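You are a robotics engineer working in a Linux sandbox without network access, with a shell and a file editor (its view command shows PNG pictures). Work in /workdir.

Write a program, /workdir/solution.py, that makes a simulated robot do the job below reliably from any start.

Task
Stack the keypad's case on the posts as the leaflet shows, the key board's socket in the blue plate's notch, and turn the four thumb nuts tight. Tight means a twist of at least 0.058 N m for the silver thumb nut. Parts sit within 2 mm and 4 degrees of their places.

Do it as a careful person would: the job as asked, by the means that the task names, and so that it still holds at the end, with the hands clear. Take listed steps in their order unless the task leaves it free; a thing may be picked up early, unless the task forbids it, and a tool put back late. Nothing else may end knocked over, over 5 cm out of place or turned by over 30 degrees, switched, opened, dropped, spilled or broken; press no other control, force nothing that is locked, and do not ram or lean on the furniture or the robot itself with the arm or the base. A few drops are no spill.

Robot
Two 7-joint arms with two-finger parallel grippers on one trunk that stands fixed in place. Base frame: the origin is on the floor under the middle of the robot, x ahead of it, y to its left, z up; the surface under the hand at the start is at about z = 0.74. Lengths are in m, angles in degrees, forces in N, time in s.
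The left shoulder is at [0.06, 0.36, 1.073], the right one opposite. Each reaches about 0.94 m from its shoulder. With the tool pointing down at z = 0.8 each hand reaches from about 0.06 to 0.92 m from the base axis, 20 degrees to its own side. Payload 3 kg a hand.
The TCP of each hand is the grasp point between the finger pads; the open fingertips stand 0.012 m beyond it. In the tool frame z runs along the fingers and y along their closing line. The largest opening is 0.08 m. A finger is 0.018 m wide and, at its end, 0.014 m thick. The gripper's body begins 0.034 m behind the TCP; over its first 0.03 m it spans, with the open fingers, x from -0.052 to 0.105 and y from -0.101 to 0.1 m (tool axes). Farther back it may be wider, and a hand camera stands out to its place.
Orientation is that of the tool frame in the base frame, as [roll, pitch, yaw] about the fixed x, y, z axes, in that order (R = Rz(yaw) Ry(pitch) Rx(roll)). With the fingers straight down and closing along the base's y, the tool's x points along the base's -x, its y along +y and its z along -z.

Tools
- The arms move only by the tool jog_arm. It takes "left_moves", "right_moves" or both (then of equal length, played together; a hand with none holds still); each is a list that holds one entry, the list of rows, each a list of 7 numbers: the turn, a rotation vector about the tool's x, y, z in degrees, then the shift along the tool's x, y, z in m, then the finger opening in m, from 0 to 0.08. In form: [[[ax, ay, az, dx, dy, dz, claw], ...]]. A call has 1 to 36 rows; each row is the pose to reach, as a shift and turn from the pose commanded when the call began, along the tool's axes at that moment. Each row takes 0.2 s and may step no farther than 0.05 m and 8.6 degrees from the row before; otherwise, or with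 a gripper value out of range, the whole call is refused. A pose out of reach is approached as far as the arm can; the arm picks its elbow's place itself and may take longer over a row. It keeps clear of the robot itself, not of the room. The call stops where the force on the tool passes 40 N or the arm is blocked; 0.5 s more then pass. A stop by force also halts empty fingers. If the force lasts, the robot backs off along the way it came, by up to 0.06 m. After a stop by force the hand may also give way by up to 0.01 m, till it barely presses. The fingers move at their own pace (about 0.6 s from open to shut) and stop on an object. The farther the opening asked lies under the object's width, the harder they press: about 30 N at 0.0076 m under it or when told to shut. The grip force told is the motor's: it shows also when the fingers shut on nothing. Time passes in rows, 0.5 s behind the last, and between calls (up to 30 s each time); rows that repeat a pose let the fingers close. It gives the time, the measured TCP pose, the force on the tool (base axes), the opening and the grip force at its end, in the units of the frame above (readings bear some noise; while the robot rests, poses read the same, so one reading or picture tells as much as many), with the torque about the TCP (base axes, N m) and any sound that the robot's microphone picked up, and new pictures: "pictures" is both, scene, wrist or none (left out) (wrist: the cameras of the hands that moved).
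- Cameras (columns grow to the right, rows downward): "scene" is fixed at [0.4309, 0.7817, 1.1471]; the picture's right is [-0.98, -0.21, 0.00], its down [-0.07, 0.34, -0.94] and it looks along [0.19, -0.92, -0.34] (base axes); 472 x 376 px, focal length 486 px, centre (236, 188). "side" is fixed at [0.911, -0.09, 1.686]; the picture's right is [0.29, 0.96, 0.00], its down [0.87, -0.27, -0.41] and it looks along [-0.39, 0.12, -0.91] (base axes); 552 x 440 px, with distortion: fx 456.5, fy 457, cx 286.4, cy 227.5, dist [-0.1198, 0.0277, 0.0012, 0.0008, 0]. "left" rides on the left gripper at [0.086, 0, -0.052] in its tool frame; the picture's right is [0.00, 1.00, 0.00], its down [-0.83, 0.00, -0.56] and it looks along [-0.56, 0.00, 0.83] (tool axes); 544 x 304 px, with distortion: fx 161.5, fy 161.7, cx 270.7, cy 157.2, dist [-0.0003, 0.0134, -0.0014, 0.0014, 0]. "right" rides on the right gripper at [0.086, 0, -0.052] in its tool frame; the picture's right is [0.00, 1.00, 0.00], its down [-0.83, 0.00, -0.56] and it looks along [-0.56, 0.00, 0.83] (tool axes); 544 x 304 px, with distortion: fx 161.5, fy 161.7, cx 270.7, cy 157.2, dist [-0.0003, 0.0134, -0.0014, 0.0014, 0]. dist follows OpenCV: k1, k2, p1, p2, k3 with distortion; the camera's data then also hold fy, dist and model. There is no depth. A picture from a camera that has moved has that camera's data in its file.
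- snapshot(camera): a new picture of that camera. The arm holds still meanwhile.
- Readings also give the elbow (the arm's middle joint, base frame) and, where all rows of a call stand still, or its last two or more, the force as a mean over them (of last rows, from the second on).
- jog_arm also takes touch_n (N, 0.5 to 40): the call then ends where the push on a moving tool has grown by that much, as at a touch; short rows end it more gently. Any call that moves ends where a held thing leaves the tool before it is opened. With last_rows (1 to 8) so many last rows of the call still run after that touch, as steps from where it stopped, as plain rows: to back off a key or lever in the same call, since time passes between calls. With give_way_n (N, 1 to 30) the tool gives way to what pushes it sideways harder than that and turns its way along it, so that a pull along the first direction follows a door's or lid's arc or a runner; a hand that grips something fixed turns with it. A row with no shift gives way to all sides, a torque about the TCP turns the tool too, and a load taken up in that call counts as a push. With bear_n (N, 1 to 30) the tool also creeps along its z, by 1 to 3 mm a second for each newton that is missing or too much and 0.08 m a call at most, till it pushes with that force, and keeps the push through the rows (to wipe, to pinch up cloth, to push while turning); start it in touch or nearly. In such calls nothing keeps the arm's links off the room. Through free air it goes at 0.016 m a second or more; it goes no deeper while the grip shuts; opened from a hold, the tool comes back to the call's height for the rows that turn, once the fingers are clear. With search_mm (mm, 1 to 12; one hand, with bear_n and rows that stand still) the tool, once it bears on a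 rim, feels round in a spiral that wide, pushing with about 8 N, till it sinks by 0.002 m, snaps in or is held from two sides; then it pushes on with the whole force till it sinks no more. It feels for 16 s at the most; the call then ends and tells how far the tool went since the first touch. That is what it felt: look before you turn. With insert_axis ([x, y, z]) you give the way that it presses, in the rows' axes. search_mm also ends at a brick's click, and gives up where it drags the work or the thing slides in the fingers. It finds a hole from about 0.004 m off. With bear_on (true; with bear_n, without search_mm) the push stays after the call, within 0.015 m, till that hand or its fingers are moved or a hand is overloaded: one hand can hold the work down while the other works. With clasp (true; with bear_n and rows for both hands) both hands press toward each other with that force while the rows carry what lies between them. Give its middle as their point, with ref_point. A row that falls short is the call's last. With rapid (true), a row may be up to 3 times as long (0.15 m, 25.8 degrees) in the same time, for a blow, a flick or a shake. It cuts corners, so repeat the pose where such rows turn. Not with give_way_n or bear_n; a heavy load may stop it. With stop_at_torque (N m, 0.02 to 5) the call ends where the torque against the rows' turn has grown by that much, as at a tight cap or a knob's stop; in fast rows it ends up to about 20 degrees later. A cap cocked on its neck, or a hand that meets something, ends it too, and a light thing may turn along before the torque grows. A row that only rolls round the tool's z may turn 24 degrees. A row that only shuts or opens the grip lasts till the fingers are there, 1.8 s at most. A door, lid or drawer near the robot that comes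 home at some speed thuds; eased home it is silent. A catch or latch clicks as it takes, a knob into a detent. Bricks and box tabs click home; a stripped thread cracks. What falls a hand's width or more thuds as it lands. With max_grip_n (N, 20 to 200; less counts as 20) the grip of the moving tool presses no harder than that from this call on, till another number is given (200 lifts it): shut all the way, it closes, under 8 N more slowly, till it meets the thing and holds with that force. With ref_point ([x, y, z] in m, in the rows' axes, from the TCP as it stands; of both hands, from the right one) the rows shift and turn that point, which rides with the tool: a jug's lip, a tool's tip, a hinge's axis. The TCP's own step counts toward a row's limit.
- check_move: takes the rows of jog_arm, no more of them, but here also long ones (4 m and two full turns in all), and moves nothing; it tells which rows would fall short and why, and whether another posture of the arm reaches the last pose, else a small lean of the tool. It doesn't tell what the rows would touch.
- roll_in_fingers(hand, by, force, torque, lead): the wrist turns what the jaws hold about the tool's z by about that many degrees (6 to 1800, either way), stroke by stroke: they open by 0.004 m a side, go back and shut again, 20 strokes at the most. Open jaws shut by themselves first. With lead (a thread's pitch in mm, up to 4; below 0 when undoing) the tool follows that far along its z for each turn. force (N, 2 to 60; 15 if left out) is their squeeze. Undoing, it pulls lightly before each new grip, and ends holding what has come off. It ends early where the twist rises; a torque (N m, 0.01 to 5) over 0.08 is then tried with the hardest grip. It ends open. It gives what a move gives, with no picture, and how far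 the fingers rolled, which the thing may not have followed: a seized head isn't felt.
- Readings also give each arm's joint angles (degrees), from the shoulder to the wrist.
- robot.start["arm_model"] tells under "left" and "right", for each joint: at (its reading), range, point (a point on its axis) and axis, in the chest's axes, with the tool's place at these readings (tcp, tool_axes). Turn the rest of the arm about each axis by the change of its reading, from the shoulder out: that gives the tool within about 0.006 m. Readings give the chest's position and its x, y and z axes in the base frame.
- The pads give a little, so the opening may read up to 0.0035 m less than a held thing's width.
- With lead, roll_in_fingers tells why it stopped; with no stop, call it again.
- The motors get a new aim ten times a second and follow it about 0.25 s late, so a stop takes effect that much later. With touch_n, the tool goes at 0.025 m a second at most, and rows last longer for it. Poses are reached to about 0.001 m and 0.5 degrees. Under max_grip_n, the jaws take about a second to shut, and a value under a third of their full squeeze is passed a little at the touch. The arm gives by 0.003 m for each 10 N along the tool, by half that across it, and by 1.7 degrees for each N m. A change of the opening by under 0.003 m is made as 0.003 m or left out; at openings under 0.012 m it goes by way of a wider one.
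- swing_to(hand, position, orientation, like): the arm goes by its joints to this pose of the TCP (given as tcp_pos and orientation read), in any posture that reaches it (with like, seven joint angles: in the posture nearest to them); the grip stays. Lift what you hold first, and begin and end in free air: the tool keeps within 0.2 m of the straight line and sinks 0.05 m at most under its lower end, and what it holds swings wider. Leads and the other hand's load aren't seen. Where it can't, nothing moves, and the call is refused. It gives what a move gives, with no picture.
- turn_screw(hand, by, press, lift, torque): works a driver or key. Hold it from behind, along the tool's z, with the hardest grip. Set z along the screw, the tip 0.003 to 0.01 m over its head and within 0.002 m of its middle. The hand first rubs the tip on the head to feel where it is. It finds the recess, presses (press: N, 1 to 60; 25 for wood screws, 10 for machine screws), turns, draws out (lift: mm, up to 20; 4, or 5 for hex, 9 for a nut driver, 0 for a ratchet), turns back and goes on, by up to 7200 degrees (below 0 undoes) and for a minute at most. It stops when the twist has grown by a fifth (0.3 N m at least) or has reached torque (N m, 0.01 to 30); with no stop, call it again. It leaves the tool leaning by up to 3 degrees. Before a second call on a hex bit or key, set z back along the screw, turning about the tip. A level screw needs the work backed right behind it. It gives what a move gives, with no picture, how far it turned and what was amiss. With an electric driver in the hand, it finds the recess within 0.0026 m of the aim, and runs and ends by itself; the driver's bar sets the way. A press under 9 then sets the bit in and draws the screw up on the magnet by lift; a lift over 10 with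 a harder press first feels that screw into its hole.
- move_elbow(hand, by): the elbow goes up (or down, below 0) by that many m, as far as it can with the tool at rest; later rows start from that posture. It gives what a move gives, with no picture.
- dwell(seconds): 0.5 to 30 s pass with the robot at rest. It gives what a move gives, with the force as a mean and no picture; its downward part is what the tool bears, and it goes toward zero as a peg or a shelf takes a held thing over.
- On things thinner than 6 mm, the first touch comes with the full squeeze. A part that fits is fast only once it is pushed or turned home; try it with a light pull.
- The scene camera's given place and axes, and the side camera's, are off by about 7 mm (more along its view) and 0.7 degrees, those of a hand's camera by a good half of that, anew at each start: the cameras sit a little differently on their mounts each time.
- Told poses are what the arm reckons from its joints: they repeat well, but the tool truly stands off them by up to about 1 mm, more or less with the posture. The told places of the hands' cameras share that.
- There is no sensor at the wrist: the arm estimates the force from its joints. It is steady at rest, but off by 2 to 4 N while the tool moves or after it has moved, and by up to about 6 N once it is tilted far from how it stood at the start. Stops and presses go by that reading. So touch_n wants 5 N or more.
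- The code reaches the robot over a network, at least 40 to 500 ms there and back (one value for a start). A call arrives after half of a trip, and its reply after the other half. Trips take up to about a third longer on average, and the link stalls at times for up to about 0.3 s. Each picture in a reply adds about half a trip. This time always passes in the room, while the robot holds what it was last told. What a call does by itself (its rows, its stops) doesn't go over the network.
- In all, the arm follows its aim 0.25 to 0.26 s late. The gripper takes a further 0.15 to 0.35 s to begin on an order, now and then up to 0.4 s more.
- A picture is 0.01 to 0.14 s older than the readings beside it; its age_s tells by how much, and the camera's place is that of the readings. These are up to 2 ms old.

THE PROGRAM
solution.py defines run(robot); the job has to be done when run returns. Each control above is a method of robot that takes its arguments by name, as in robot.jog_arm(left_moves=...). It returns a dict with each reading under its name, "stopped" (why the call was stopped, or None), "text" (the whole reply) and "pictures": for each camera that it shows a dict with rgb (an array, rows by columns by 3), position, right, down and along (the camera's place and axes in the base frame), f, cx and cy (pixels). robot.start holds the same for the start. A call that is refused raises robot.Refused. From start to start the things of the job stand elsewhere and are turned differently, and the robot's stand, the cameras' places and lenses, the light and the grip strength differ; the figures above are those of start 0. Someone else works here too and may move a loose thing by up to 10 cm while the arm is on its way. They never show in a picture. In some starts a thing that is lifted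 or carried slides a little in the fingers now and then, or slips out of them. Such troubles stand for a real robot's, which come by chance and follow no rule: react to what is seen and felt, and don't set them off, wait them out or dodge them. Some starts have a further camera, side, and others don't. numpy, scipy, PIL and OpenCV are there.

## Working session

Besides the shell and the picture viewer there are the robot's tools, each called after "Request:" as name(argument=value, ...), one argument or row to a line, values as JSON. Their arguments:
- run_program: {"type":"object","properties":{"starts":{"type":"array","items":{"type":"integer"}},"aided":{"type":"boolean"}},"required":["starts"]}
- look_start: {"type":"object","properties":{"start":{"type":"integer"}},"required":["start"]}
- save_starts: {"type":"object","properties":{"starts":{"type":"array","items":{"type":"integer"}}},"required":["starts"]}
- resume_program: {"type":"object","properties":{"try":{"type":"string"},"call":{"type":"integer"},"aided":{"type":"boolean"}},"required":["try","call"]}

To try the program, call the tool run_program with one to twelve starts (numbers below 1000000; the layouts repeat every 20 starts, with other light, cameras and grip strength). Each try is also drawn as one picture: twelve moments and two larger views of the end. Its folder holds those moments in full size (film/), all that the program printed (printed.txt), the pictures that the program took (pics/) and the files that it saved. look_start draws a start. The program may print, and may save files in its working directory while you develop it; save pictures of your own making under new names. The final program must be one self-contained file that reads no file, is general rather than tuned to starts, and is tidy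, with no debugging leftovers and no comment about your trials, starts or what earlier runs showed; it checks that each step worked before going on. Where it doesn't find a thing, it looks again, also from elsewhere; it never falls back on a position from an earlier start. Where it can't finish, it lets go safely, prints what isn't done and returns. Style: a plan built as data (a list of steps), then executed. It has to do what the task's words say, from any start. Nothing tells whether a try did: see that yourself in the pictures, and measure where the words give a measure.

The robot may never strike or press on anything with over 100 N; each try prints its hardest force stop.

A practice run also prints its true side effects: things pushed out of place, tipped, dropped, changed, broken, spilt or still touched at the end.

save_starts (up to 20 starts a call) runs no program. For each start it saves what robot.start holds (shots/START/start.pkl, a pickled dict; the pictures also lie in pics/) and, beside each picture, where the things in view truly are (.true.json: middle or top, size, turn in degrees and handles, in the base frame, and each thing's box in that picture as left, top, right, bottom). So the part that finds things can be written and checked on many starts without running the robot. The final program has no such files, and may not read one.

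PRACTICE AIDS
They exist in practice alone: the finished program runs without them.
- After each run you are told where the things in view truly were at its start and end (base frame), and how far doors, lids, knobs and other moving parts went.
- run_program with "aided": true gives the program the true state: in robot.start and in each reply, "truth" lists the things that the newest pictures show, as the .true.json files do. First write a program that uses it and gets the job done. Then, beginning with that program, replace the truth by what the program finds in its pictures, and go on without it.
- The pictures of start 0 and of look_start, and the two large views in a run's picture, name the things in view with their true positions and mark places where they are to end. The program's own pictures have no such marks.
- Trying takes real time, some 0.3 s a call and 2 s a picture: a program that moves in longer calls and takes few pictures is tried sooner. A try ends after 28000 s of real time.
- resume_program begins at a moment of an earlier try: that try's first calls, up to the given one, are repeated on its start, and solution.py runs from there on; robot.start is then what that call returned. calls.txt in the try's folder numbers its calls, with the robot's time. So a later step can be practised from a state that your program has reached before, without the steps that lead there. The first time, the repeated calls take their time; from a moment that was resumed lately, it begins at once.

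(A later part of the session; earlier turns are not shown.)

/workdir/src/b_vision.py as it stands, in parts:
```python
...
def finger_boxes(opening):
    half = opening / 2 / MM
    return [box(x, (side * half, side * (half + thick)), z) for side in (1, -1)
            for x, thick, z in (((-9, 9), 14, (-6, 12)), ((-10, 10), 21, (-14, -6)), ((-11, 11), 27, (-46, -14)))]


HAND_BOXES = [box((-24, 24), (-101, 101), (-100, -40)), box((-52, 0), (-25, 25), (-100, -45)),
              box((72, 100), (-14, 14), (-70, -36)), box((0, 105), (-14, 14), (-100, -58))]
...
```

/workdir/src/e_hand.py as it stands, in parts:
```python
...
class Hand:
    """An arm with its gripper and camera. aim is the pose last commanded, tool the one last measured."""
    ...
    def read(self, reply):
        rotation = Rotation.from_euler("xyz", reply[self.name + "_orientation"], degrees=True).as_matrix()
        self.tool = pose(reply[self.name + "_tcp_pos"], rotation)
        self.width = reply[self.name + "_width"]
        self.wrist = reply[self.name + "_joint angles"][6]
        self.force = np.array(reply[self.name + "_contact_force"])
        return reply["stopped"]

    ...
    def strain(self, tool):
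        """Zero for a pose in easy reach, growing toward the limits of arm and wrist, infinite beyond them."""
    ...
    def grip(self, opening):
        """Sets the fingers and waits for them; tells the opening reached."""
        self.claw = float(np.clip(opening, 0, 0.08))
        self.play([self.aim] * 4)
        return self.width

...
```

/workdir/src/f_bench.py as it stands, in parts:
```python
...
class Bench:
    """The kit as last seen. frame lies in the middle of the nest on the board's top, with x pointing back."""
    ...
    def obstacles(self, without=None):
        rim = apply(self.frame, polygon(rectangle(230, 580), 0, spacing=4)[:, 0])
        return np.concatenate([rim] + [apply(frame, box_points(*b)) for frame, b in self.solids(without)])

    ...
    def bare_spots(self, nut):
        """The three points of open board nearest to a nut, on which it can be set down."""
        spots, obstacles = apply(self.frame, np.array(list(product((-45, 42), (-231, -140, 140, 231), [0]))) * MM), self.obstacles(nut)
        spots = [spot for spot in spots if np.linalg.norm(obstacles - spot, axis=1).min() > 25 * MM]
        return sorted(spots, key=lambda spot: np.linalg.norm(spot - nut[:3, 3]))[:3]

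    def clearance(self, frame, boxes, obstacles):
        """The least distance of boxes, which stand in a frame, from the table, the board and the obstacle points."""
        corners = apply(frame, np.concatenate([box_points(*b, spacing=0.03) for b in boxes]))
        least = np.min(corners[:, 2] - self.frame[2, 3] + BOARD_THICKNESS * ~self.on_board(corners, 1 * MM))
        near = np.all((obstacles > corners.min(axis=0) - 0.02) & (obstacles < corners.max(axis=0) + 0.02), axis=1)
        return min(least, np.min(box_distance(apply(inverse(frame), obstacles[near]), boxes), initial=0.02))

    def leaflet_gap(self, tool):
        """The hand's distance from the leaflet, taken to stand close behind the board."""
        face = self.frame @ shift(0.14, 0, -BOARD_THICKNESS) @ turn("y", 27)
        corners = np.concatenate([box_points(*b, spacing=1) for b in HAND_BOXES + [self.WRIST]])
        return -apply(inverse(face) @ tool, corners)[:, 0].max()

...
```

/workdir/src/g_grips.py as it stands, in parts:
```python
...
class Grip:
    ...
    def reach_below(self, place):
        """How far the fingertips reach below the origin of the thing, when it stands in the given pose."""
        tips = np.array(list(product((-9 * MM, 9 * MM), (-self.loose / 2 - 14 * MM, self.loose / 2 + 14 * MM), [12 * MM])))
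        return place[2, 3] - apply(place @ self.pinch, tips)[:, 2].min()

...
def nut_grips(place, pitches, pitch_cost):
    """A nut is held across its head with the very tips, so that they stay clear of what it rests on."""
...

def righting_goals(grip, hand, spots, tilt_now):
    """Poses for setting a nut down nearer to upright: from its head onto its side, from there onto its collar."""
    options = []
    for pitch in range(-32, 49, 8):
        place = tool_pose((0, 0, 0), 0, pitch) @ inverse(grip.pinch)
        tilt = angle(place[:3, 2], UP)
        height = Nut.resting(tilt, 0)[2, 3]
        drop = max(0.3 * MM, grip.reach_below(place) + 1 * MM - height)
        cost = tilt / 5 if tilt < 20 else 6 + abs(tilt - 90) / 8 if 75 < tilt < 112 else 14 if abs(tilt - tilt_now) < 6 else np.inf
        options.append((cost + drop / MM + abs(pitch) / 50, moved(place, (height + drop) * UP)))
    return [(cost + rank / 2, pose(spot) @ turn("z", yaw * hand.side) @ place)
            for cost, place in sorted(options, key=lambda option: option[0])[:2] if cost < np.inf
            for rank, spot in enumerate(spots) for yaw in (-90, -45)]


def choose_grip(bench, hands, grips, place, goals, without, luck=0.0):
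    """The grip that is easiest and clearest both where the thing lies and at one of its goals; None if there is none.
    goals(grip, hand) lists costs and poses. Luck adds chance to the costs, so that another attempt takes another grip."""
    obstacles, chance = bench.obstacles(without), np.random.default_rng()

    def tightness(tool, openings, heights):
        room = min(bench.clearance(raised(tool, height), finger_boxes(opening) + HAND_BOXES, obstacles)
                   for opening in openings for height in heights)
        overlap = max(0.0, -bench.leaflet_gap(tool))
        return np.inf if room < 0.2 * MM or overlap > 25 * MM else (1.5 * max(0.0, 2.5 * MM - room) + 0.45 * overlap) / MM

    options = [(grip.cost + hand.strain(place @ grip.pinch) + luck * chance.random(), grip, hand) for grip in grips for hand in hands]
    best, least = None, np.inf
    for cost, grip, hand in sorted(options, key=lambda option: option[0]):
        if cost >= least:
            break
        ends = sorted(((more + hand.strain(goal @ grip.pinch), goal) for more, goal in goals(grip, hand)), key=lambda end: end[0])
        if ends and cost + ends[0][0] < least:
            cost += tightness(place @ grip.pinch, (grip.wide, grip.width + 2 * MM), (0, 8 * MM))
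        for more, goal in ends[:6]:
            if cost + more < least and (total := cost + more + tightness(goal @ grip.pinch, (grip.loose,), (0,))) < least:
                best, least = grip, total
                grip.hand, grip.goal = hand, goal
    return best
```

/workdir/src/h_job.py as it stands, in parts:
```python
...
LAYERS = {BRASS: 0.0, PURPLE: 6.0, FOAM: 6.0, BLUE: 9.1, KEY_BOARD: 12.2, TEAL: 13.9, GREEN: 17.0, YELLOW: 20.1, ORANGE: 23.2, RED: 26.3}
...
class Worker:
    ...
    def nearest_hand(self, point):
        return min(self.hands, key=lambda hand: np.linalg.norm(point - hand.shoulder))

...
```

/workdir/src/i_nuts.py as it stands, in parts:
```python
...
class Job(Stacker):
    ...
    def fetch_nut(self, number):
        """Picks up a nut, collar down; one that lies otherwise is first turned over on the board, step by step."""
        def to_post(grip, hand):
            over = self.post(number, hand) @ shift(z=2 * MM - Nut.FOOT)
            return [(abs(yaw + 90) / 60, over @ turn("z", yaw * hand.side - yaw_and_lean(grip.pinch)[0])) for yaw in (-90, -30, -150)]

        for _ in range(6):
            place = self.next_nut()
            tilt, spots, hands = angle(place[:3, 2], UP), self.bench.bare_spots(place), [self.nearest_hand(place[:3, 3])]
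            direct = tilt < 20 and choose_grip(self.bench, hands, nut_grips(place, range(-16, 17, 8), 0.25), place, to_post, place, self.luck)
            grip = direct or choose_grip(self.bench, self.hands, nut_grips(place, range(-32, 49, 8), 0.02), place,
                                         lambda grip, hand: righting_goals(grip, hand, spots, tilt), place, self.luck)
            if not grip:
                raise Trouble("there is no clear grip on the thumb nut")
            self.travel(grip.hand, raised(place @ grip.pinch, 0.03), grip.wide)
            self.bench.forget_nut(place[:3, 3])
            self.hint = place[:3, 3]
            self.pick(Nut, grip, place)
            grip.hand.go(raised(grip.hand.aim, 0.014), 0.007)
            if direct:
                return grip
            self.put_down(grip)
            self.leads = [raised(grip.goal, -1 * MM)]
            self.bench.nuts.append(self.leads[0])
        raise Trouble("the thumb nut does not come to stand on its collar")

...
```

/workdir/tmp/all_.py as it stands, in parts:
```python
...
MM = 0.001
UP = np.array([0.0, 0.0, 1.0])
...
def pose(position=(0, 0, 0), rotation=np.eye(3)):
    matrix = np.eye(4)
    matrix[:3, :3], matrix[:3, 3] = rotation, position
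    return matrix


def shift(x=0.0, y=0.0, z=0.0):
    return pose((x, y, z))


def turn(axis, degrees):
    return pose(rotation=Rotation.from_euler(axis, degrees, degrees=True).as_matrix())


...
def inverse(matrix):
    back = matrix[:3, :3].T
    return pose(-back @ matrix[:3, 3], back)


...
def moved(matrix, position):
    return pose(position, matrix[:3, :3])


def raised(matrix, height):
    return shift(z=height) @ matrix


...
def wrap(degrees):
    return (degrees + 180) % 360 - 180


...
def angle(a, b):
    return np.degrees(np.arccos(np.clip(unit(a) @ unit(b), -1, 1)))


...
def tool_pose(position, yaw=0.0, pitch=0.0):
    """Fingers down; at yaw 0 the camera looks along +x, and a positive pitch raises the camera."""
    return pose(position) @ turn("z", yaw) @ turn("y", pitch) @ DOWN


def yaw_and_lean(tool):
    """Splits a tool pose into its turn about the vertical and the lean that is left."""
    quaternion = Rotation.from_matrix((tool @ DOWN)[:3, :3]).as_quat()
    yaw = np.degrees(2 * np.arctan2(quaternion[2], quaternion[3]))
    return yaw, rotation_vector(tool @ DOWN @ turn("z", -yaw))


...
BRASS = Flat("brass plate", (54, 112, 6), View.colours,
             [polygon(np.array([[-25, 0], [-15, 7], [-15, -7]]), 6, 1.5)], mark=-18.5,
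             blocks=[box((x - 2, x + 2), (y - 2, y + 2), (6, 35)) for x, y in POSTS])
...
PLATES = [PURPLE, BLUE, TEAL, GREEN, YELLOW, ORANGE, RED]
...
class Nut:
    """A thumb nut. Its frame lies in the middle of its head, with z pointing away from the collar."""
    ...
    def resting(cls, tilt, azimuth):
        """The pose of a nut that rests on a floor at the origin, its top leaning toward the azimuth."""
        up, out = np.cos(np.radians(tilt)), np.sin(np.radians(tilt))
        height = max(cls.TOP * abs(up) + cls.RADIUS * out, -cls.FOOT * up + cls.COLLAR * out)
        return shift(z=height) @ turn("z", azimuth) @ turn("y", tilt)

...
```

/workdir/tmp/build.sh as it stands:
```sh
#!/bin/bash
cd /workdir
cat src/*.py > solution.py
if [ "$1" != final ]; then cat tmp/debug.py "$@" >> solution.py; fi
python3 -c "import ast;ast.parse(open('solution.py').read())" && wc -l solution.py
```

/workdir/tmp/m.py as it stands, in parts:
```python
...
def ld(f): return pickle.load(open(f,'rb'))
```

```bash
cd /workdir; for s in 41 43; do grep -v "\] fit " runs/016_start$s/log.txt | grep -v recognise | cut -c1-250 | tail -12; echo; done; grep -v "\] fit " runs/016_start50/log.txt | grep -v recognise| cut -c1-250 | sed -n 9,16p; sed -n 60,180p src/c_parts.py
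```

```text
[48s cpu10 v7] calibrate left [ 0.3  -1.28  1.26] [-0.22  0.08 -0.01]
[69s cpu10 v9] touch right 756.2 expected 756.1
[72s cpu10 v9] touch right 756.1 expected 756.1
[74s cpu10 v9] touch right 756.2 expected 756.1
[92s cpu11 v14] calibrate right [-1.32 -0.46 -5.11] [-0.4   0.36 -0.09]
[127s cpu24 v24] spot_nuts 0.76 [469. -99. 760.] t0 | 0.71 [465. -13. 759.] t0 | 0.67 [517. -25. 759.] t0 | 0.31 [ 421. -145.  749.] t51 | 0.08 [ 740. -130.  749.] t51 | 0.08 [759.  58. 749.] t0
[221s cpu60 v40] spot_nuts 0.69 [469. -99. 759.] t0 | 0.58 [465. -13. 759.] t0 | 0.57 [516. -25. 759.] t0 | 0.33 [ 421. -145.  749.] t51 | 0.20 [ 462. -282.  758.] t51 | 0.02 [ 745. -119.  747.] t90
[268s cpu62 v44] nut_near 0.34 [ 421.08 -145.22  749.82] tilt 51 az -105 true t51 err [0.52 0.43 0.44]
[279s cpu62 v44] pick thumb nut right width 14.8 at [ 421.08 -145.22  749.82] yaw -105.0 tilt 51.0 pinch [-5.67 -0.   11.14] yaw 75 lean [24. -6.] goal [ 523.38 -139.73  759.37] yaw -90.0 tilt 3.0
[305s cpu64 v48] nut_near 0.69 [ 523.13 -139.73  758.15] tilt 0 az 0 true t0 err [ 0.13  0.27 -0.05]
[316s cpu64 v48] pick thumb nut right width 15.1 at [ 523.13 -139.73  758.15] yaw 0.0 tilt 0.0 pinch [-0.  -0.  12.5] yaw 20 lean [0. 0.] goal [587.97  49.41 790.2 ] yaw 70.1 tilt 0.0
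Done: the case is stacked and its four nuts are tight.

[53s cpu10 v7] calibrate left [-1.04  2.56  0.81] [0.31 0.12 0.12]
[77s cpu10 v9] touch right 756.3 expected 756.7
[80s cpu10 v9] touch right 756.4 expected 756.7
[84s cpu10 v9] touch right 756.2 expected 756.7
[105s cpu11 v14] calibrate right [0.99 2.65 2.29] [-0.52 -0.09 -0.21]
[146s cpu31 v24] spot_nuts 0.70 [672.  -7. 759.] t0 | 0.67 [658.  71. 759.] t0 | 0.62 [671. 187. 759.] t0 | 0.12 [894. -96. 749.] t51 | 0.13 [586. 214. 749.] t90 | 0.08 [887.  17. 750.] t51
[257s cpu72 v40] spot_nuts 0.68 [671. 187. 759.] t0 | 0.65 [672.  -8. 759.] t0 | 0.57 [658.  70. 759.] t0 | 0.17 [584. 218. 748.] t90 | 0.11 [884.  32. 750.] t51 | 0.13 [ 480. -154.  750.] t51
[310s cpu73 v44] nut_near 0.33 [585.06 219.13 748.51] tilt 90 az 170 true t90 err [1.22 0.75 0.51]
[325s cpu74 v44] pick thumb nut right width 15.1 at [585.06 219.13 748.51] yaw 170.0 tilt 90.0 pinch [-10.59   0.     7.28] yaw 170 lean [ -9. -47.] goal [673.99 -40.65 760.47] yaw 45.0 tilt 18.0
[357s cpu75 v48] nut_near 0.67 [672.99 -42.9  757.81] tilt 0 az 0 true t0 err [-0.01  0.1  -0.39]
[369s cpu75 v48] pick thumb nut right width 15.1 at [672.99 -42.9  757.81] yaw 0.0 tilt 0.0 pinch [-4.85 -4.07 11.19] yaw 40 lean [ 10. -12.] goal [737.73 148.78 790.32] yaw -9.6 tilt 0.0
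Done: the case is stacked and its four nuts are tight.

[152s cpu27 v24] spot_nuts 0.73 [634. -27. 758.] t0 | 0.62 [699.  95. 759.] t0 | 0.60 [576. -14. 744.] t180 | 0.40 [819.  10. 758.] t0 | 0.18 [ 607. -150.  758.] t90 | 0.14 [607. -38. 757.] t90
[261s cpu58 v40] spot_nuts 0.68 [633. -28. 759.] t0 | 0.59 [698.  95. 758.] t0 | 0.60 [576. -15. 744.] t180 | 0.48 [819.  10. 758.] t0 | 0.18 [ 480. -246.  749.] t51 | 0.20 [ 611. -281.  758.] t51
[310s cpu60 v44] nut_near 0.62 [576.29 -14.83 744.3 ] tilt 180 az 0 true t180 err [-0.71  0.17  0.5 ]
[327s cpu68 v44] pick thumb nut right width 14.8 at [576.29 -14.83 744.3 ] yaw 180.0 tilt 180.0 pinch [ -0.   -0.  -12.5] yaw 180 lean [-0. -0.] goal [ 672.76 -140.08  754.6 ] yaw 90.0 tilt 180.0
[357s cpu69 v48] nut_near 0.70 [ 672.76 -140.58  754.3 ] tilt 180 az 0 true t180 err [-0.24  0.42  0.5 ]
[378s cpu77 v48] pick thumb nut right width 15.2 at [ 672.76 -140.58  754.3 ] yaw 180.0 tilt 180.0 pinch [  0.    0.  -12.5] yaw 0 lean [-0.  0.] goal [ 672.76 -140.08  754.6 ] yaw -90.0 tilt 180.0
[409s cpu78 v52] nut_near 0.68 [ 673.01 -139.83  754.3 ] tilt 180 az 0 true t180 err [0.01 0.17 0.5 ]
[430s cpu86 v52] pick thumb nut right width 15.2 at [ 673.01 -139.83  754.3 ] yaw 180.0 tilt 180.0 pinch [  0.    0.  -12.5] yaw -0 lean [-0. -0.] goal [ 672.76 -140.08  754.6 ] yaw -90.0 tilt 180.0

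class Found:
    """A fitted pose, with the share of the shown outline on which the pictures have an edge."""

    def __init__(self, place, support, shown):
        self.place, self.support, self.shown = place, support, shown
        self.good = shown >= 30 and support >= 0.6
        self.merit = support * shown / (shown + 30)


def fit(shape, guess, views, solids=(), play=(8, 8, 8, 10, 10, 10), reaches=(10, 6, 4, 2, 2)):
    """Fits a shape near a guess; play says how far it may be off, in mm along and degrees about its own axes."""
    sightings = [Sighting(shape, view, solids) for view in views]
    guesses = [inverse(view.camera) @ guess for view in views]
    spread = np.r_[np.array(play[:3]) * MM, np.radians(play[3:])]
    numbers, support, shown = align(sightings, lambda six: [local @ twist(six) for local in guesses], spread, reaches)
    return Found(guess @ twist(numbers), support, shown)


class Overhead:
    """A level grid of points round a middle, onto which pictures are laid."""

    def __init__(self, middle, reach, step):
        self.step = step
        xs, ys = (middle[i] + np.arange(-reach[i], reach[i], step) for i in (0, 1))
        self.points = np.stack(np.meshgrid(xs, ys, middle[2:3], indexing="ij"), -1)[:, :, 0]

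    def lay(self, view, image, solids=()):
        """The image on the grid, and where the view shows the grid clear of the hand and the solids."""
        pixels = view.project(self.points)
        return sample(image, pixels), sample(view.uncovered(solids), pixels) > 0.99

    def peaks(self, score, apart, count):
        tops = np.argwhere((score == cv2.dilate(score, np.ones((int(2 * apart / self.step) | 1,) * 2))) & (score > 0))
        return sorted(map(tuple, tops), key=lambda cell: -score[cell])[:count]


def likely_places(shape, view, grid, allowed, count=2):
    """Level poses, best first, at which the view has edges along all four sides of the shape."""
    image, shown = grid.lay(view, shape.paint(view))
    shown = cv2.erode(shown.astype(np.float32), np.ones((5, 5)))
    slopes = np.array(np.gradient(cv2.GaussianBlur(image, (0, 0), 1))) * shown
    radius = int(np.linalg.norm(shape.size[:2]) / 2 / grid.step) + 2
    yaws, scores = np.arange(-90, 90, 7.5), []
    for yaw in yaws:
        corners = rectangle(*shape.size[:2]) @ turn("z", yaw)[:2, :2].T / grid.step + radius
        score = 1.0
        for a, b in zip(corners, np.roll(corners, -1, axis=0)):
            fall = np.maximum(np.tensordot(unit(b - a)[::-1] * [-1, 1], slopes, 1), 0).astype(np.float32)
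            side = cv2.line(np.zeros((2 * radius + 1,) * 2, np.float32), *(np.round(p[::-1]).astype(int) for p in (a, b)), 1)
            score = score * (cv2.filter2D(fall / (fall + 12), -1, side / side.sum()) + 0.08)
        scores.append(score)
    best = np.max(scores, axis=0) * allowed(grid.points)
    return [(best[cell], pose(grid.points[cell] - shape.thickness * UP) @ turn("z", yaws[np.argmax([s[cell] for s in scores])]))
            for cell in grid.peaks(best.astype(np.float32), 25 * MM, count)]


def mark_evidence(shape, place, views, solids=()):
    """Above zero where the part's mark is seen as the pose has it, below zero where the part is turned half round."""
    evidence = 0.0
    solids = list(solids) + [(place, block) for block in shape.blocks]
    for view in views:
        image = shape.paint(view)
        image = image if image.ndim == 2 else image.max(axis=2)
        for side in (1, -1):
            spots = [[(side * shape.mark + dx, y + dy, shape.thickness / MM) for dx in (-1, 0, 1) for dy in (-1, 0, 1)]
                     for y in (0, -14, 14)]
            points = apply(place, np.array(spots) * MM)
            shown = view.shows(points.reshape(-1, 3), solids).reshape(3, -1).all(axis=1)
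            if shown[0] and shown[1:].any():
                levels = sample(image, view.project(points)).mean(axis=1)
                evidence += side * np.clip((0.78 - levels[0] / (levels[1:][shown[1:]].mean() + 1)) / 0.2, -1, 1)
    return evidence


def fit_any(shape, guesses, views, solids=()):
    """The best fit from several guesses, which are tried until one is plainly right."""
    best = Found(None, 0.0, 0)
    for guess in guesses:
        found = fit(shape, guess, views, solids)
        if 0.35 < found.support < 0.8:
            found = fit(shape, found.place, views, solids, reaches=(6, 4, 2, 2))
        best = max(best, found, key=lambda f: f.merit)
        if best.good and best.support > 0.8:
            break
    return best


def search_views(shape, views, grid, allowed, solids=()):
    """Looks for a part anywhere in the views, lying level, raised or leaning."""
    likely = [(score, place, view) for view in views for score, place in likely_places(shape, view, grid, allowed)]
    likely = [entry for entry in sorted(likely, key=lambda entry: -entry[0])[:4] if entry[0] > 0.2 ** 4]
    guesses = [place for _, place, _ in likely]
    for _, place, view in likely[:3]:
        sight = view.camera[:3, 3] - place[:3, 3]
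        for height, lean in ((0, 12), (12, 0), (12, 25), (26, 0)):
            middle = moved(place, place[:3, 3] + sight / sight[2] * height * MM)
            guesses += [middle @ turn(axis, side * lean) for axis in "yx" for side in (1, -1)] if lean else [middle]
    return fit_any(shape, guesses, views, solids)


def calibrate(hand, views, places):
    """Finds the camera's true place on the hand from views all round plates that lie level at a known height."""
    pairs = [(Sighting(part, view), index) for index, part in enumerate(places) for view in views]

    def arrange(numbers):
        from_tool = inverse(CAMERA_MOUNT @ twist(numbers[:6]))
        lying = [place @ twist([x, y, 0, 0, 0, yaw]) for place, (x, y, yaw) in zip(places.values(), numbers[6:].reshape(-1, 3))]
        return [from_tool @ inverse(sighting.view.tool) @ lying[index] for sighting, index in pairs]

    spread = [4 * MM] * 3 + [0.01] * 3 + [6 * MM, 6 * MM, 0.05] * len(places)
    numbers, support, shown = align([sighting for sighting, _ in pairs], arrange, spread, (14, 10, 6, 4, 3, 2, 2))
    if support < 0.72 or shown < 500:
        raise Trouble(f"the {hand.name} camera's pictures of the plates do not agree")
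    hand.mount = CAMERA_MOUNT @ twist(numbers[:6])
```

```bash
cd /workdir/tmp; export OMP_NUM_THREADS=1 OPENBLAS_NUM_THREADS=1; grep -n "HAND_BOXES\|def finger_boxes" -A4 ../src/b_vision.py | head -50; cat > t1.py <<'E'
from load import *
st=ld('/workdir/shots/5/start.pkl') if True else None
class R: start=st
hands=[Hand(R,'left'),Hand(R,'right')]
bench=Bench(pose((0.718,-0.05,0.75)))
place=pose((0.674,-0.19,0.75))@Nut.resting(180,0)
spots=bench.bare_spots(place); print(spots)
for g in nut_grips(place,range(-32,49,8),0.02):
    y,l=yaw_and_lean(place@g.pinch)
    if abs(wrap(y-80))<1:
        gs=righting_goals(g,hands[1],spots,180)
        tool=place@g.pinch
        room=bench.clearance(tool,finger_boxes(g.wide)+HAND_BOXES,bench.obstacles())
        print(round(g.cost,2),l.round(),inverse(g.pinch)[:3,3]*1000,'room',round(room*1000,1),'strain',round(hands[1].strain(tool),1),[(round(c,1),round(angle(p[:3,2],UP)),round(hands[1].strain(p@g.pinch),1),round(1000*bench.clearance(p@g.pinch,finger_boxes(g.loose)+HAND_BOXES,bench.obstacles()),1)) for c,p in gs[::6]])
E
python3 t1.py
```

```text
11:def finger_boxes(opening):
12-    half = opening / 2 / MM
13-    return [box(x, (side * half, side * (half + thick)), z) for side in (1, -1)
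14-            for x, thick, z in (((-9, 9), 14, (-6, 12)), ((-10, 10), 21, (-14, -6)), ((-11, 11), 27, (-46, -14)))]
15-
--
17:HAND_BOXES = [box((-24, 24), (-101, 101), (-100, -40)), box((-52, 0), (-25, 25), (-100, -45)),
18-              box((72, 100), (-14, 14), (-70, -36)), box((0, 105), (-14, 14), (-100, -58))]
19-
20-
21-def box_distance(points, boxes):
--
54:        self.own_solids = [(self.tool, (middle, half + 1.5 * MM)) for middle, half in finger_boxes(hand.width) + HAND_BOXES[:1]]
55-        self.focal = np.array([picture["f"], picture.get("fy", picture["f"])])
56-        self.centre = np.array([picture["cx"], picture["cy"]])
57-        self.lens = np.array(picture.get("dist", np.zeros(5)), float)
58-        self.rgb = np.ascontiguousarray(picture["rgb"])
[array([ 0.67, -0.19,  0.75]), array([ 0.76, -0.19,  0.75]), array([ 0.67, -0.28,  0.75])]
0.81 [32. -6. -0.] [-0.  -0.  12.5] room -7.6 strain 0.5 [(np.float64(8.5), 100, np.float64(0.6), np.float64(2.6)), (np.float64(9.3), 108, np.float64(0.6), np.float64(3.8))]
1.14 [32. -6. -0.] [-0.   0.  10.5] room -9.3 strain 0.5 [(np.float64(8.5), 100, np.float64(0.6), np.float64(1.2)), (np.float64(9.3), 108, np.float64(0.6), np.float64(2.3))]
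1.81 [32. -6. -0.] [ 3.   0.  12.5] room -6.0 strain 0.5 [(np.float64(9.2), 100, np.float64(0.6), np.float64(1.0)), (np.float64(9.3), 108, np.float64(0.6), np.float64(1.9))]
2.14 [32. -6. -0.] [ 3.   0.  10.5] room -7.7 strain 0.5 [(np.float64(10.0), 108, np.float64(0.6), np.float64(1.0)), (np.float64(10.5), 100, np.float64(0.6), np.float64(1.0))]
1.81 [32. -6. -0.] [-3.  -0.  12.5] room -9.2 strain 0.5 [(np.float64(8.5), 100, np.float64(0.6), np.float64(4.8)), (np.float64(9.3), 108, np.float64(0.6), np.float64(5.8))]
2.14 [32. -6. -0.] [-3.  -0.  10.5] room -10.8 strain 0.5 [(np.float64(8.5), 100, np.float64(0.6), np.float64(3.5)), (np.float64(9.3), 108, np.float64(0.6), np.float64(4.2))]
0.65 [24. -4.  0.] [ 0.   0.  12.5] room 1.1 strain 0.5 [(np.float64(9.5), 108, np.float64(0.6), np.float64(2.9)), (14.8, 180, np.float64(0.5), np.float64(1.4))]
0.98 [24. -4.  0.] [ 0.  -0.  10.5] room -0.7 strain 0.5 [(np.float64(9.5), 108, np.float64(0.6), np.float64(1.5)), (np.float64(16.2), 180, np.float64(0.5), np.float64(1.0))]
1.65 [24. -4.  0.] [ 3.   0.  12.5] room 2.3 strain 0.5 [(np.float64(9.9), 108, np.float64(0.6), np.float64(1.0)), (14.8, 180, np.float64(0.5), np.float64(2.6))]
1.98 [24. -4.  0.] [ 3.   0.  10.5] room 0.5 strain 0.5 [(np.float64(11.2), 108, np.float64(0.6), np.float64(1.0)), (np.float64(15.0), 180, np.float64(0.5), np.float64(1.0))]
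1.65 [24. -4.  0.] [-3.   0.  12.5] room -0.1 strain 0.5 [(np.float64(9.5), 108, np.float64(0.6), np.float64(5.1)), (np.float64(15.6), 180, np.float64(0.5), np.float64(1.0))]
1.98 [24. -4.  0.] [-3.  -0.  10.5] room -2.0 strain 0.5 [(np.float64(9.5), 108, np.float64(0.6), np.float64(3.8)), (np.float64(17.4), 180, np.float64(0.5), np.float64(1.0))]
0.49 [16. -3.  0.] [ 0.  -0.  12.5] room 2.3 strain 0.5 [(14.6, 180, np.float64(0.5), np.float64(2.6))]
0.82 [16. -3.  0.] [ 0.  -0.  10.5] room 0.4 strain 0.5 [(np.float64(14.9), 180, np.float64(0.5), np.float64(1.0))]
1.49 [16. -3.  0.] [ 3.  -0.  12.5] room 3.1 strain 0.5 [(14.6, 180, np.float64(0.5), np.float64(3.4))]
1.82 [16. -3.  0.] [ 3.  -0.  10.5] room 1.2 strain 0.5 [(14.6, 180, np.float64(0.5), np.float64(1.5))]
1.49 [16. -3.  0.] [-3.  -0.  12.5] room 1.5 strain 0.5 [(14.6, 180, np.float64(0.5), np.float64(1.8))]
1.82 [16. -3.  0.] [-3.  -0.  10.5] room -0.4 strain 0.5 [(np.float64(15.8), 180, np.float64(0.5), np.float64(1.0))]
0.33 [ 8. -1.  0.] [-0.   0.  12.5] room 3.5 strain 0.5 [(14.5, 180, np.float64(0.6), np.float64(3.8))]
0.66 [ 8. -1.  0.] [-0.  -0.  10.5] room 1.6 strain 0.5 [(14.5, 180, np.float64(0.6), np.float64(1.9))]
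1.33 [ 8. -1.  0.] [ 3.   0.  12.5] room 4.0 strain 0.5 [(14.5, 180, np.float64(0.6), np.float64(4.3))]
1.66 [ 8. -1.  0.] [ 3.  -0.  10.5] room 2.0 strain 0.5 [(14.5, 180, np.float64(0.6), np.float64(2.3))]
1.33 [ 8. -1.  0.] [-3.  -0.  12.5] room 3.1 strain 0.5 [(14.5, 180, np.float64(0.5), np.float64(3.4))]
1.66 [ 8. -1.  0.] [-3.   0.  10.5] room 1.1 strain 0.5 [(14.5, 180, np.float64(0.6), np.float64(1.4))]
0.17 [ 0. -0.  0.] [ 0.   0.  12.5] room 4.8 strain 0.6 [(14.3, 180, np.float64(0.6), np.float64(5.1))]
0.5 [ 0. -0.  0.] [-0.  -0.  10.5] room 2.8 strain 0.6 [(14.3, 180, np.float64(0.6), np.float64(3.1))]
1.17 [ 0. -0.  0.] [ 3.  -0.  12.5] room 4.8 strain 0.6 [(14.3, 180, np.float64(0.6), np.float64(5.1))]
1.5 [ 0. -0.  0.] [ 3.   0.  10.5] room 2.8 strain 0.6 [(14.3, 180, np.float64(0.6), np.float64(3.1))]
1.17 [ 0. -0.  0.] [-3.  -0.  12.5] room 4.8 strain 0.6 [(14.3, 180, np.float64(0.6), np.float64(5.1))]
1.5 [ 0. -0.  0.] [-3.  -0.  10.5] room 2.8 strain 0.6 [(14.3, 180, np.float64(0.6), np.float64(3.1))]
0.33 [-8.  1.  0.] [ 0.  -0.  12.5] room 3.5 strain 0.6 [(14.5, 180, np.float64(0.6), np.float64(3.8))]
0.66 [-8.  1.  0.] [ 0.   0.  10.5] room 1.6 strain 0.6 [(14.5, 180, np.float64(0.6), np.float64(1.9))]
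1.33 [-8.  1.  0.] [ 3.  -0.  12.5] room 3.1 strain 0.6 [(14.5, 180, np.float64(0.6), np.float64(3.4))]
1.66 [-8.  1.  0.] [ 3.  -0.  10.5] room 1.1 strain 0.6 [(14.5, 180, np.float64(0.6), np.float64(1.4))]
1.33 [-8.  1.  0.] [-3.   0.  12.5] room 4.0 strain 0.6 [(14.5, 180, np.float64(0.6), np.float64(4.3))]
1.66 [-8.  1.  0.] [-3.   0.  10.5] room 2.0 strain 0.6 [(14.5, 180, np.float64(0.6), np.float64(2.3))]
0.49 [-16.   3.   0.] [-0.   0.  12.5] room 2.3 strain 0.6 [(14.6, 180, np.float64(0.6), np.float64(2.6))]
0.82 [-16.   3.   0.] [-0.  -0.  10.5] room 0.4 strain 0.6 [(np.float64(14.9), 180, np.float64(0.6), np.float64(1.0))]
1.49 [-16.   3.   0.] [ 3.   0.  12.5] room 1.5 strain 0.6 [(14.6, 180, np.float64(0.6), np.float64(1.8))]
1.82 [-16.   3.   0.] [ 3.   0.  10.5] room -0.4 strain 0.6 [(np.float64(15.8), 180, np.float64(0.6), np.float64(1.0))]
1.49 [-16.   3.   0.] [-3.   0.  12.5] room 3.1 strain 0.6 [(14.6, 180, np.float64(0.6), np.float64(3.4))]
1.82 [-16.   3.   0.] [-3.   0.  10.5] room 1.2 strain 0.6 [(14.6, 180, np.float64(0.6), np.float64(1.5))]
0.65 [-24.   4.   0.] [-0.   0.  12.5] room 1.1 strain 0.6 [(14.8, 180, np.float64(0.6), np.float64(1.4))]
0.98 [-24.   4.   0.] [-0.   0.  10.5] room -0.7 strain 0.6 [(np.float64(16.2), 180, np.float64(0.6), np.float64(1.0))]
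1.65 [-24.   4.   0.] [ 3.   0.  12.5] room -0.1 strain 0.6 [(np.float64(15.6), 180, np.float64(0.6), np.float64(1.0))]
1.98 [-24.   4.   0.] [ 3.   0.  10.5] room -2.0 strain 0.6 [(np.float64(17.4), 180, np.float64(0.6), np.float64(1.0))]
1.65 [-24.   4.   0.] [-3.   0.  12.5] room 2.3 strain 0.6 [(14.8, 180, np.float64(0.6), np.float64(2.6))]
1.98 [-24.   4.   0.] [-3.   0.  10.5] room 0.5 strain 0.6 [(np.float64(15.0), 180, np.float64(0.6), np.float64(1.0))]
0.81 [-32.   6.   0.] [-0.  -0.  12.5] room -0.0 strain 0.6 [(np.float64(15.7), 180, np.float64(0.6), np.float64(1.0))]
1.14 [-32.   6.   0.] [ 0.   0.  10.5] room -1.7 strain 0.6 [(np.float64(17.4), 180, np.float64(0.6), np.float64(1.0))]
1.81 [-32.   6.   0.] [ 3.  -0.  12.5] room -1.6 strain 0.6 [(np.float64(17.3), 180, np.float64(0.6), np.float64(1.0))]
2.14 [-32.   6.   0.] [ 3.   0.  10.5] room -3.3 strain 0.6 [(np.float64(19.0), 180, np.float64(0.6), np.float64(1.0))]
1.81 [-32.   6.   0.] [-3.  -0.  12.5] room 1.5 strain 0.6 [(14.9, 180, np.float64(0.6), np.float64(1.8))]
2.14 [-32.   6.   0.] [-3.   0.  10.5] room -0.2 strain 0.6 [(np.float64(15.8), 180, np.float64(0.6), np.float64(1.0))]
0.97 [-39.   7.   0.] [-0.   0.  12.5] room -1.1 strain 0.6 [(np.float64(9.2), 108, np.float64(0.5), np.float64(-2.6)), (np.float64(16.9), 180, np.float64(0.6), np.float64(1.0))]
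1.47 [-39.   7.   0.] [-0.   0.  10.5] room -2.6 strain 0.6 [(np.float64(9.2), 108, np.float64(0.5), np.float64(-4.3)), (np.float64(18.4), 180, np.float64(0.6), np.float64(1.0))]
1.97 [-39.   7.   0.] [ 3.  -0.  12.5] room -3.0 strain 0.6 [(np.float64(9.2), 108, np.float64(0.5), np.float64(-1.0)), (np.float64(18.8), 180, np.float64(0.6), np.float64(1.0))]
2.47 [-39.   7.   0.] [ 3.   0.  10.5] room -4.6 strain 0.6 [(np.float64(9.2), 108, np.float64(0.5), np.float64(-2.7)), (np.float64(20.4), 180, np.float64(0.6), np.float64(1.0))]
1.97 [-39.   7.   0.] [-3.   0.  12.5] room 0.8 strain 0.6 [(np.float64(9.2), 108, np.float64(0.5), np.float64(-4.2)), (15.1, 180, np.float64(0.6), np.float64(1.1))]
2.47 [-39.   7.   0.] [-3.   0.  10.5] room -0.7 strain 0.6 [(np.float64(9.2), 108, np.float64(0.5), np.float64(-5.9)), (np.float64(16.5), 180, np.float64(0.6), np.float64(1.0))]
1.13 [-47.   8.   0.] [-0.   0.  12.5] room -2.1 strain 0.7 [(np.float64(8.2), 100, np.float64(0.5), np.float64(-2.9)), (np.float64(9.0), 108, np.float64(0.5), np.float64(6.0))]
1.63 [-47.   8.   0.] [ 0.   0.  10.5] room -3.4 strain 0.7 [(np.float64(8.2), 100, np.float64(0.5), np.float64(-4.6)), (np.float64(9.0), 108, np.float64(0.5), np.float64(4.2))]
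2.13 [-47.   8.   0.] [ 3.   0.  12.5] room -4.3 strain 0.7 [(np.float64(8.2), 100, np.float64(0.5), np.float64(-1.3)), (np.float64(9.0), 108, np.float64(0.5), np.float64(7.3))]
2.63 [-47.   8.   0.] [ 3.   0.  10.5] room -5.6 strain 0.7 [(np.float64(8.2), 100, np.float64(0.5), np.float64(-3.0)), (np.float64(9.0), 108, np.float64(0.5), np.float64(5.4))]
2.13 [-47.   8.   0.] [-3.  -0.  12.5] room 0.2 strain 0.7 [(np.float64(8.2), 100, np.float64(0.5), np.float64(-4.5)), (np.float64(9.0), 108, np.float64(0.5), np.float64(4.8))]
2.63 [-47.   8.   0.] [-3.   0.  10.5] room -1.2 strain 0.7 [(np.float64(8.2), 100, np.float64(0.5), np.float64(-6.2)), (np.float64(9.0), 108, np.float64(0.5), np.float64(3.0))]
```

```bash
cd /workdir/tmp; export OMP_NUM_THREADS=1 OPENBLAS_NUM_THREADS=1; cat > t1.py <<'E'
from load import *
import time
st=ld('/workdir/shots/5/start.pkl')
class R: start=st
hands=[Hand(R,'left'),Hand(R,'right')]
for stacked in (0,1):
  bench=Bench(pose((0.718,-0.05,0.75)))
  bench.places[BRASS]=bench.frame
  for part,(x,y) in zip(PLATES,[(718,181),(802,-281),(634,-281),(802,181),(802,-139),(634,181),(718,-281)]):
    bench.places[part]=pose((x*MM,y*MM,.757)) if not stacked else bench.frame@shift(z=LAYERS[part]*MM)
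  for xy,z in (((0.674,-0.19),.75),((0.579,0),.74)):
    place=pose((*xy,z))@Nut.resting(180,0)
    spots=bench.bare_spots(place)
    t=time.time()
    g=choose_grip(bench,hands,nut_grips(place,range(-32,49,8),0.02),place,lambda grip,hand:righting_goals(grip,hand,spots,180),place)
    print(stacked,xy,g.hand.name,yaw_and_lean(place@g.pinch),g.goal[:3,3],angle(g.goal[:3,2],UP),yaw_and_lean(g.goal@g.pinch),time.time()-t)
    obstacles=bench.obstacles(place)
    if not stacked:
      for gr in nut_grips(place,[-24],0.02):
        y,l=yaw_and_lean(place@gr.pinch)
        if abs(wrap(y-80))<1 and gr.cost<.7:
            tool=place@gr.pinch
            print(' pick',[round(1000*bench.clearance(raised(tool,h),finger_boxes(o)+HAND_BOXES,obstacles),1) for o in (gr.wide,gr.width+.002) for h in (0,.008)],bench.leaflet_gap(tool))
            for c,p in righting_goals(gr,hands[1],spots,180)[:6]:
                print('  ',round(c,1),p[:3,3],round(1000*bench.clearance(p@gr.pinch,finger_boxes(gr.loose)+HAND_BOXES,obstacles),1),round(bench.leaflet_gap(p@gr.pinch),3),hands[1].strain(p@gr.pinch))
E
python3 t1.py
```

```text
0 (0.674, -0.19) right (np.float64(0.0), array([ 0., -0.,  0.])) [ 0.67 -0.19  0.75] 179.99988540334746 (np.float64(89.99999999999999), array([ 0., -0.,  0.])) 7.4360575675964355
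 pick [np.float64(-1.5), np.float64(5.9), np.float64(-1.5), np.float64(5.9)] 0.10585113406867143
   9.5 [ 0.67 -0.19  0.76] -2.0 0.091 0.6309805650872005
   9.5 [ 0.67 -0.19  0.76] 0.8 0.034 inf
   10.0 [0.67 0.09 0.76] -0.6 0.091 inf
   10.0 [0.67 0.09 0.76] -0.1 0.034 inf
   10.5 [0.76 0.09 0.76] -0.6 0.014 inf
   10.5 [0.76 0.09 0.76] 0.3 -0.044 inf
0 (0.579, 0) left (np.float64(180.0), array([0., 0., 0.])) [0.67 0.09 0.75] 179.99988540334746 (np.float64(-89.99999999999999), array([-0., -0.,  0.])) 6.590585470199585
 pick [np.float64(-8.9), np.float64(-0.9), np.float64(-1.6), np.float64(2.4)] 0.1859568488691709
   9.5 [0.67 0.09 0.76] -0.6 0.091 inf
   9.5 [0.67 0.09 0.76] -0.1 0.034 inf
   10.0 [0.76 0.09 0.76] -0.6 0.014 inf
   10.0 [0.76 0.09 0.76] 0.3 -0.044 inf
   10.5 [ 0.67 -0.19  0.76] -2.0 0.091 0.6309805650872005
   10.5 [ 0.67 -0.19  0.76] 0.8 0.034 inf
1 (0.674, -0.19) right (np.float64(20.0), array([  8.21, -22.55,  -0.  ])) [ 0.67 -0.28  0.76] 107.99999999996277 (np.float64(90.0), array([-48.,   0.,   0.])) 6.240520000457764
1 (0.579, 0) left (np.float64(-19.999999999999996), array([ -8.21, -22.55,   0.  ])) [0.67 0.18 0.76] 107.99999999996277 (np.float64(-90.0), array([48.,  0., -0.])) 7.223968267440796
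```

```bash
cd /workdir; python3 - <<'E'
import re
p='src/g_grips.py'; s=open(p).read()
old=s[s.index("def righting_goals"):s.index("def choose_grip")]
new='''def righting_goals(grip, hand, spots, now):
    """Poses for setting a nut down nearer to upright: from its head onto its side, from there onto its collar.
    As a last resort it is just moved to another spot, where the hand may have more room."""
    options = []
    for pitch in range(-32, 49, 8):
        place = tool_pose((0, 0, 0), 0, pitch) @ inverse(grip.pinch)
        tilt = angle(place[:3, 2], UP)
        height = Nut.resting(tilt, 0)[2, 3]
        drop = max(0.3 * MM, grip.reach_below(place) + 1 * MM - height)
        as_it_was = abs(tilt - angle(now[:3, 2], UP)) < 20
        cost = tilt / 5 if tilt < 20 else 6 + abs(tilt - 90) / 8 if 75 < tilt < 112 else 20 if as_it_was else np.inf
        options.append((cost + drop / MM + abs(pitch) / 50, as_it_was, moved(place, (height + drop) * UP)))
    return [(cost + rank / 2, pose(spot) @ turn("z", yaw * hand.side) @ place)
            for cost, as_it_was, place in sorted(options, key=lambda option: option[0])[:2] if cost < np.inf
            for rank, spot in enumerate(spots) if not as_it_was or np.linalg.norm(spot - now[:3, 3]) > 0.03
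            for yaw in (-90, -120, -45)]


'''
s=s.replace(old,new); open(p,'w').write(s)
p='src/i_nuts.py'; s=open(p).read()
s=s.replace('''            tilt, spots, hands = angle(place[:3, 2], UP), self.bench.bare_spots(place), [self.nearest_hand(place[:3, 3])]
            direct = tilt < 20 and''','''            spots, hands = self.bench.bare_spots(place), [self.nearest_hand(place[:3, 3])]
            direct = angle(place[:3, 2], UP) < 20 and''').replace("righting_goals(grip, hand, spots, tilt)","righting_goals(grip, hand, spots, place)")
open(p,'w').write(s)
E
sed -n '/def fetch_nut/,/return grip/p' src/i_nuts.py; tmp/build.sh
```

```text
    def fetch_nut(self, number):
        """Picks up a nut, collar down; one that lies otherwise is first turned over on the board, step by step."""
        def to_post(grip, hand):
            over = self.post(number, hand) @ shift(z=2 * MM - Nut.FOOT)
            return [(abs(yaw + 90) / 60, over @ turn("z", yaw * hand.side - yaw_and_lean(grip.pinch)[0])) for yaw in (-90, -30, -150)]

        for _ in range(6):
            place = self.next_nut()
            spots, hands = self.bench.bare_spots(place), [self.nearest_hand(place[:3, 3])]
            direct = angle(place[:3, 2], UP) < 20 and choose_grip(self.bench, hands, nut_grips(place, range(-16, 17, 8), 0.25), place, to_post, place, self.luck)
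            grip = direct or choose_grip(self.bench, self.hands, nut_grips(place, range(-32, 49, 8), 0.02), place,
                                         lambda grip, hand: righting_goals(grip, hand, spots, place), place, self.luck)
            if not grip:
                raise Trouble("there is no clear grip on the thumb nut")
            self.travel(grip.hand, raised(place @ grip.pinch, 0.03), grip.wide)
            self.bench.forget_nut(place[:3, 3])
            self.hint = place[:3, 3]
            self.pick(Nut, grip, place)
            grip.hand.go(raised(grip.hand.aim, 0.014), 0.007)
            if direct:
                return grip
1538 solution.py
```

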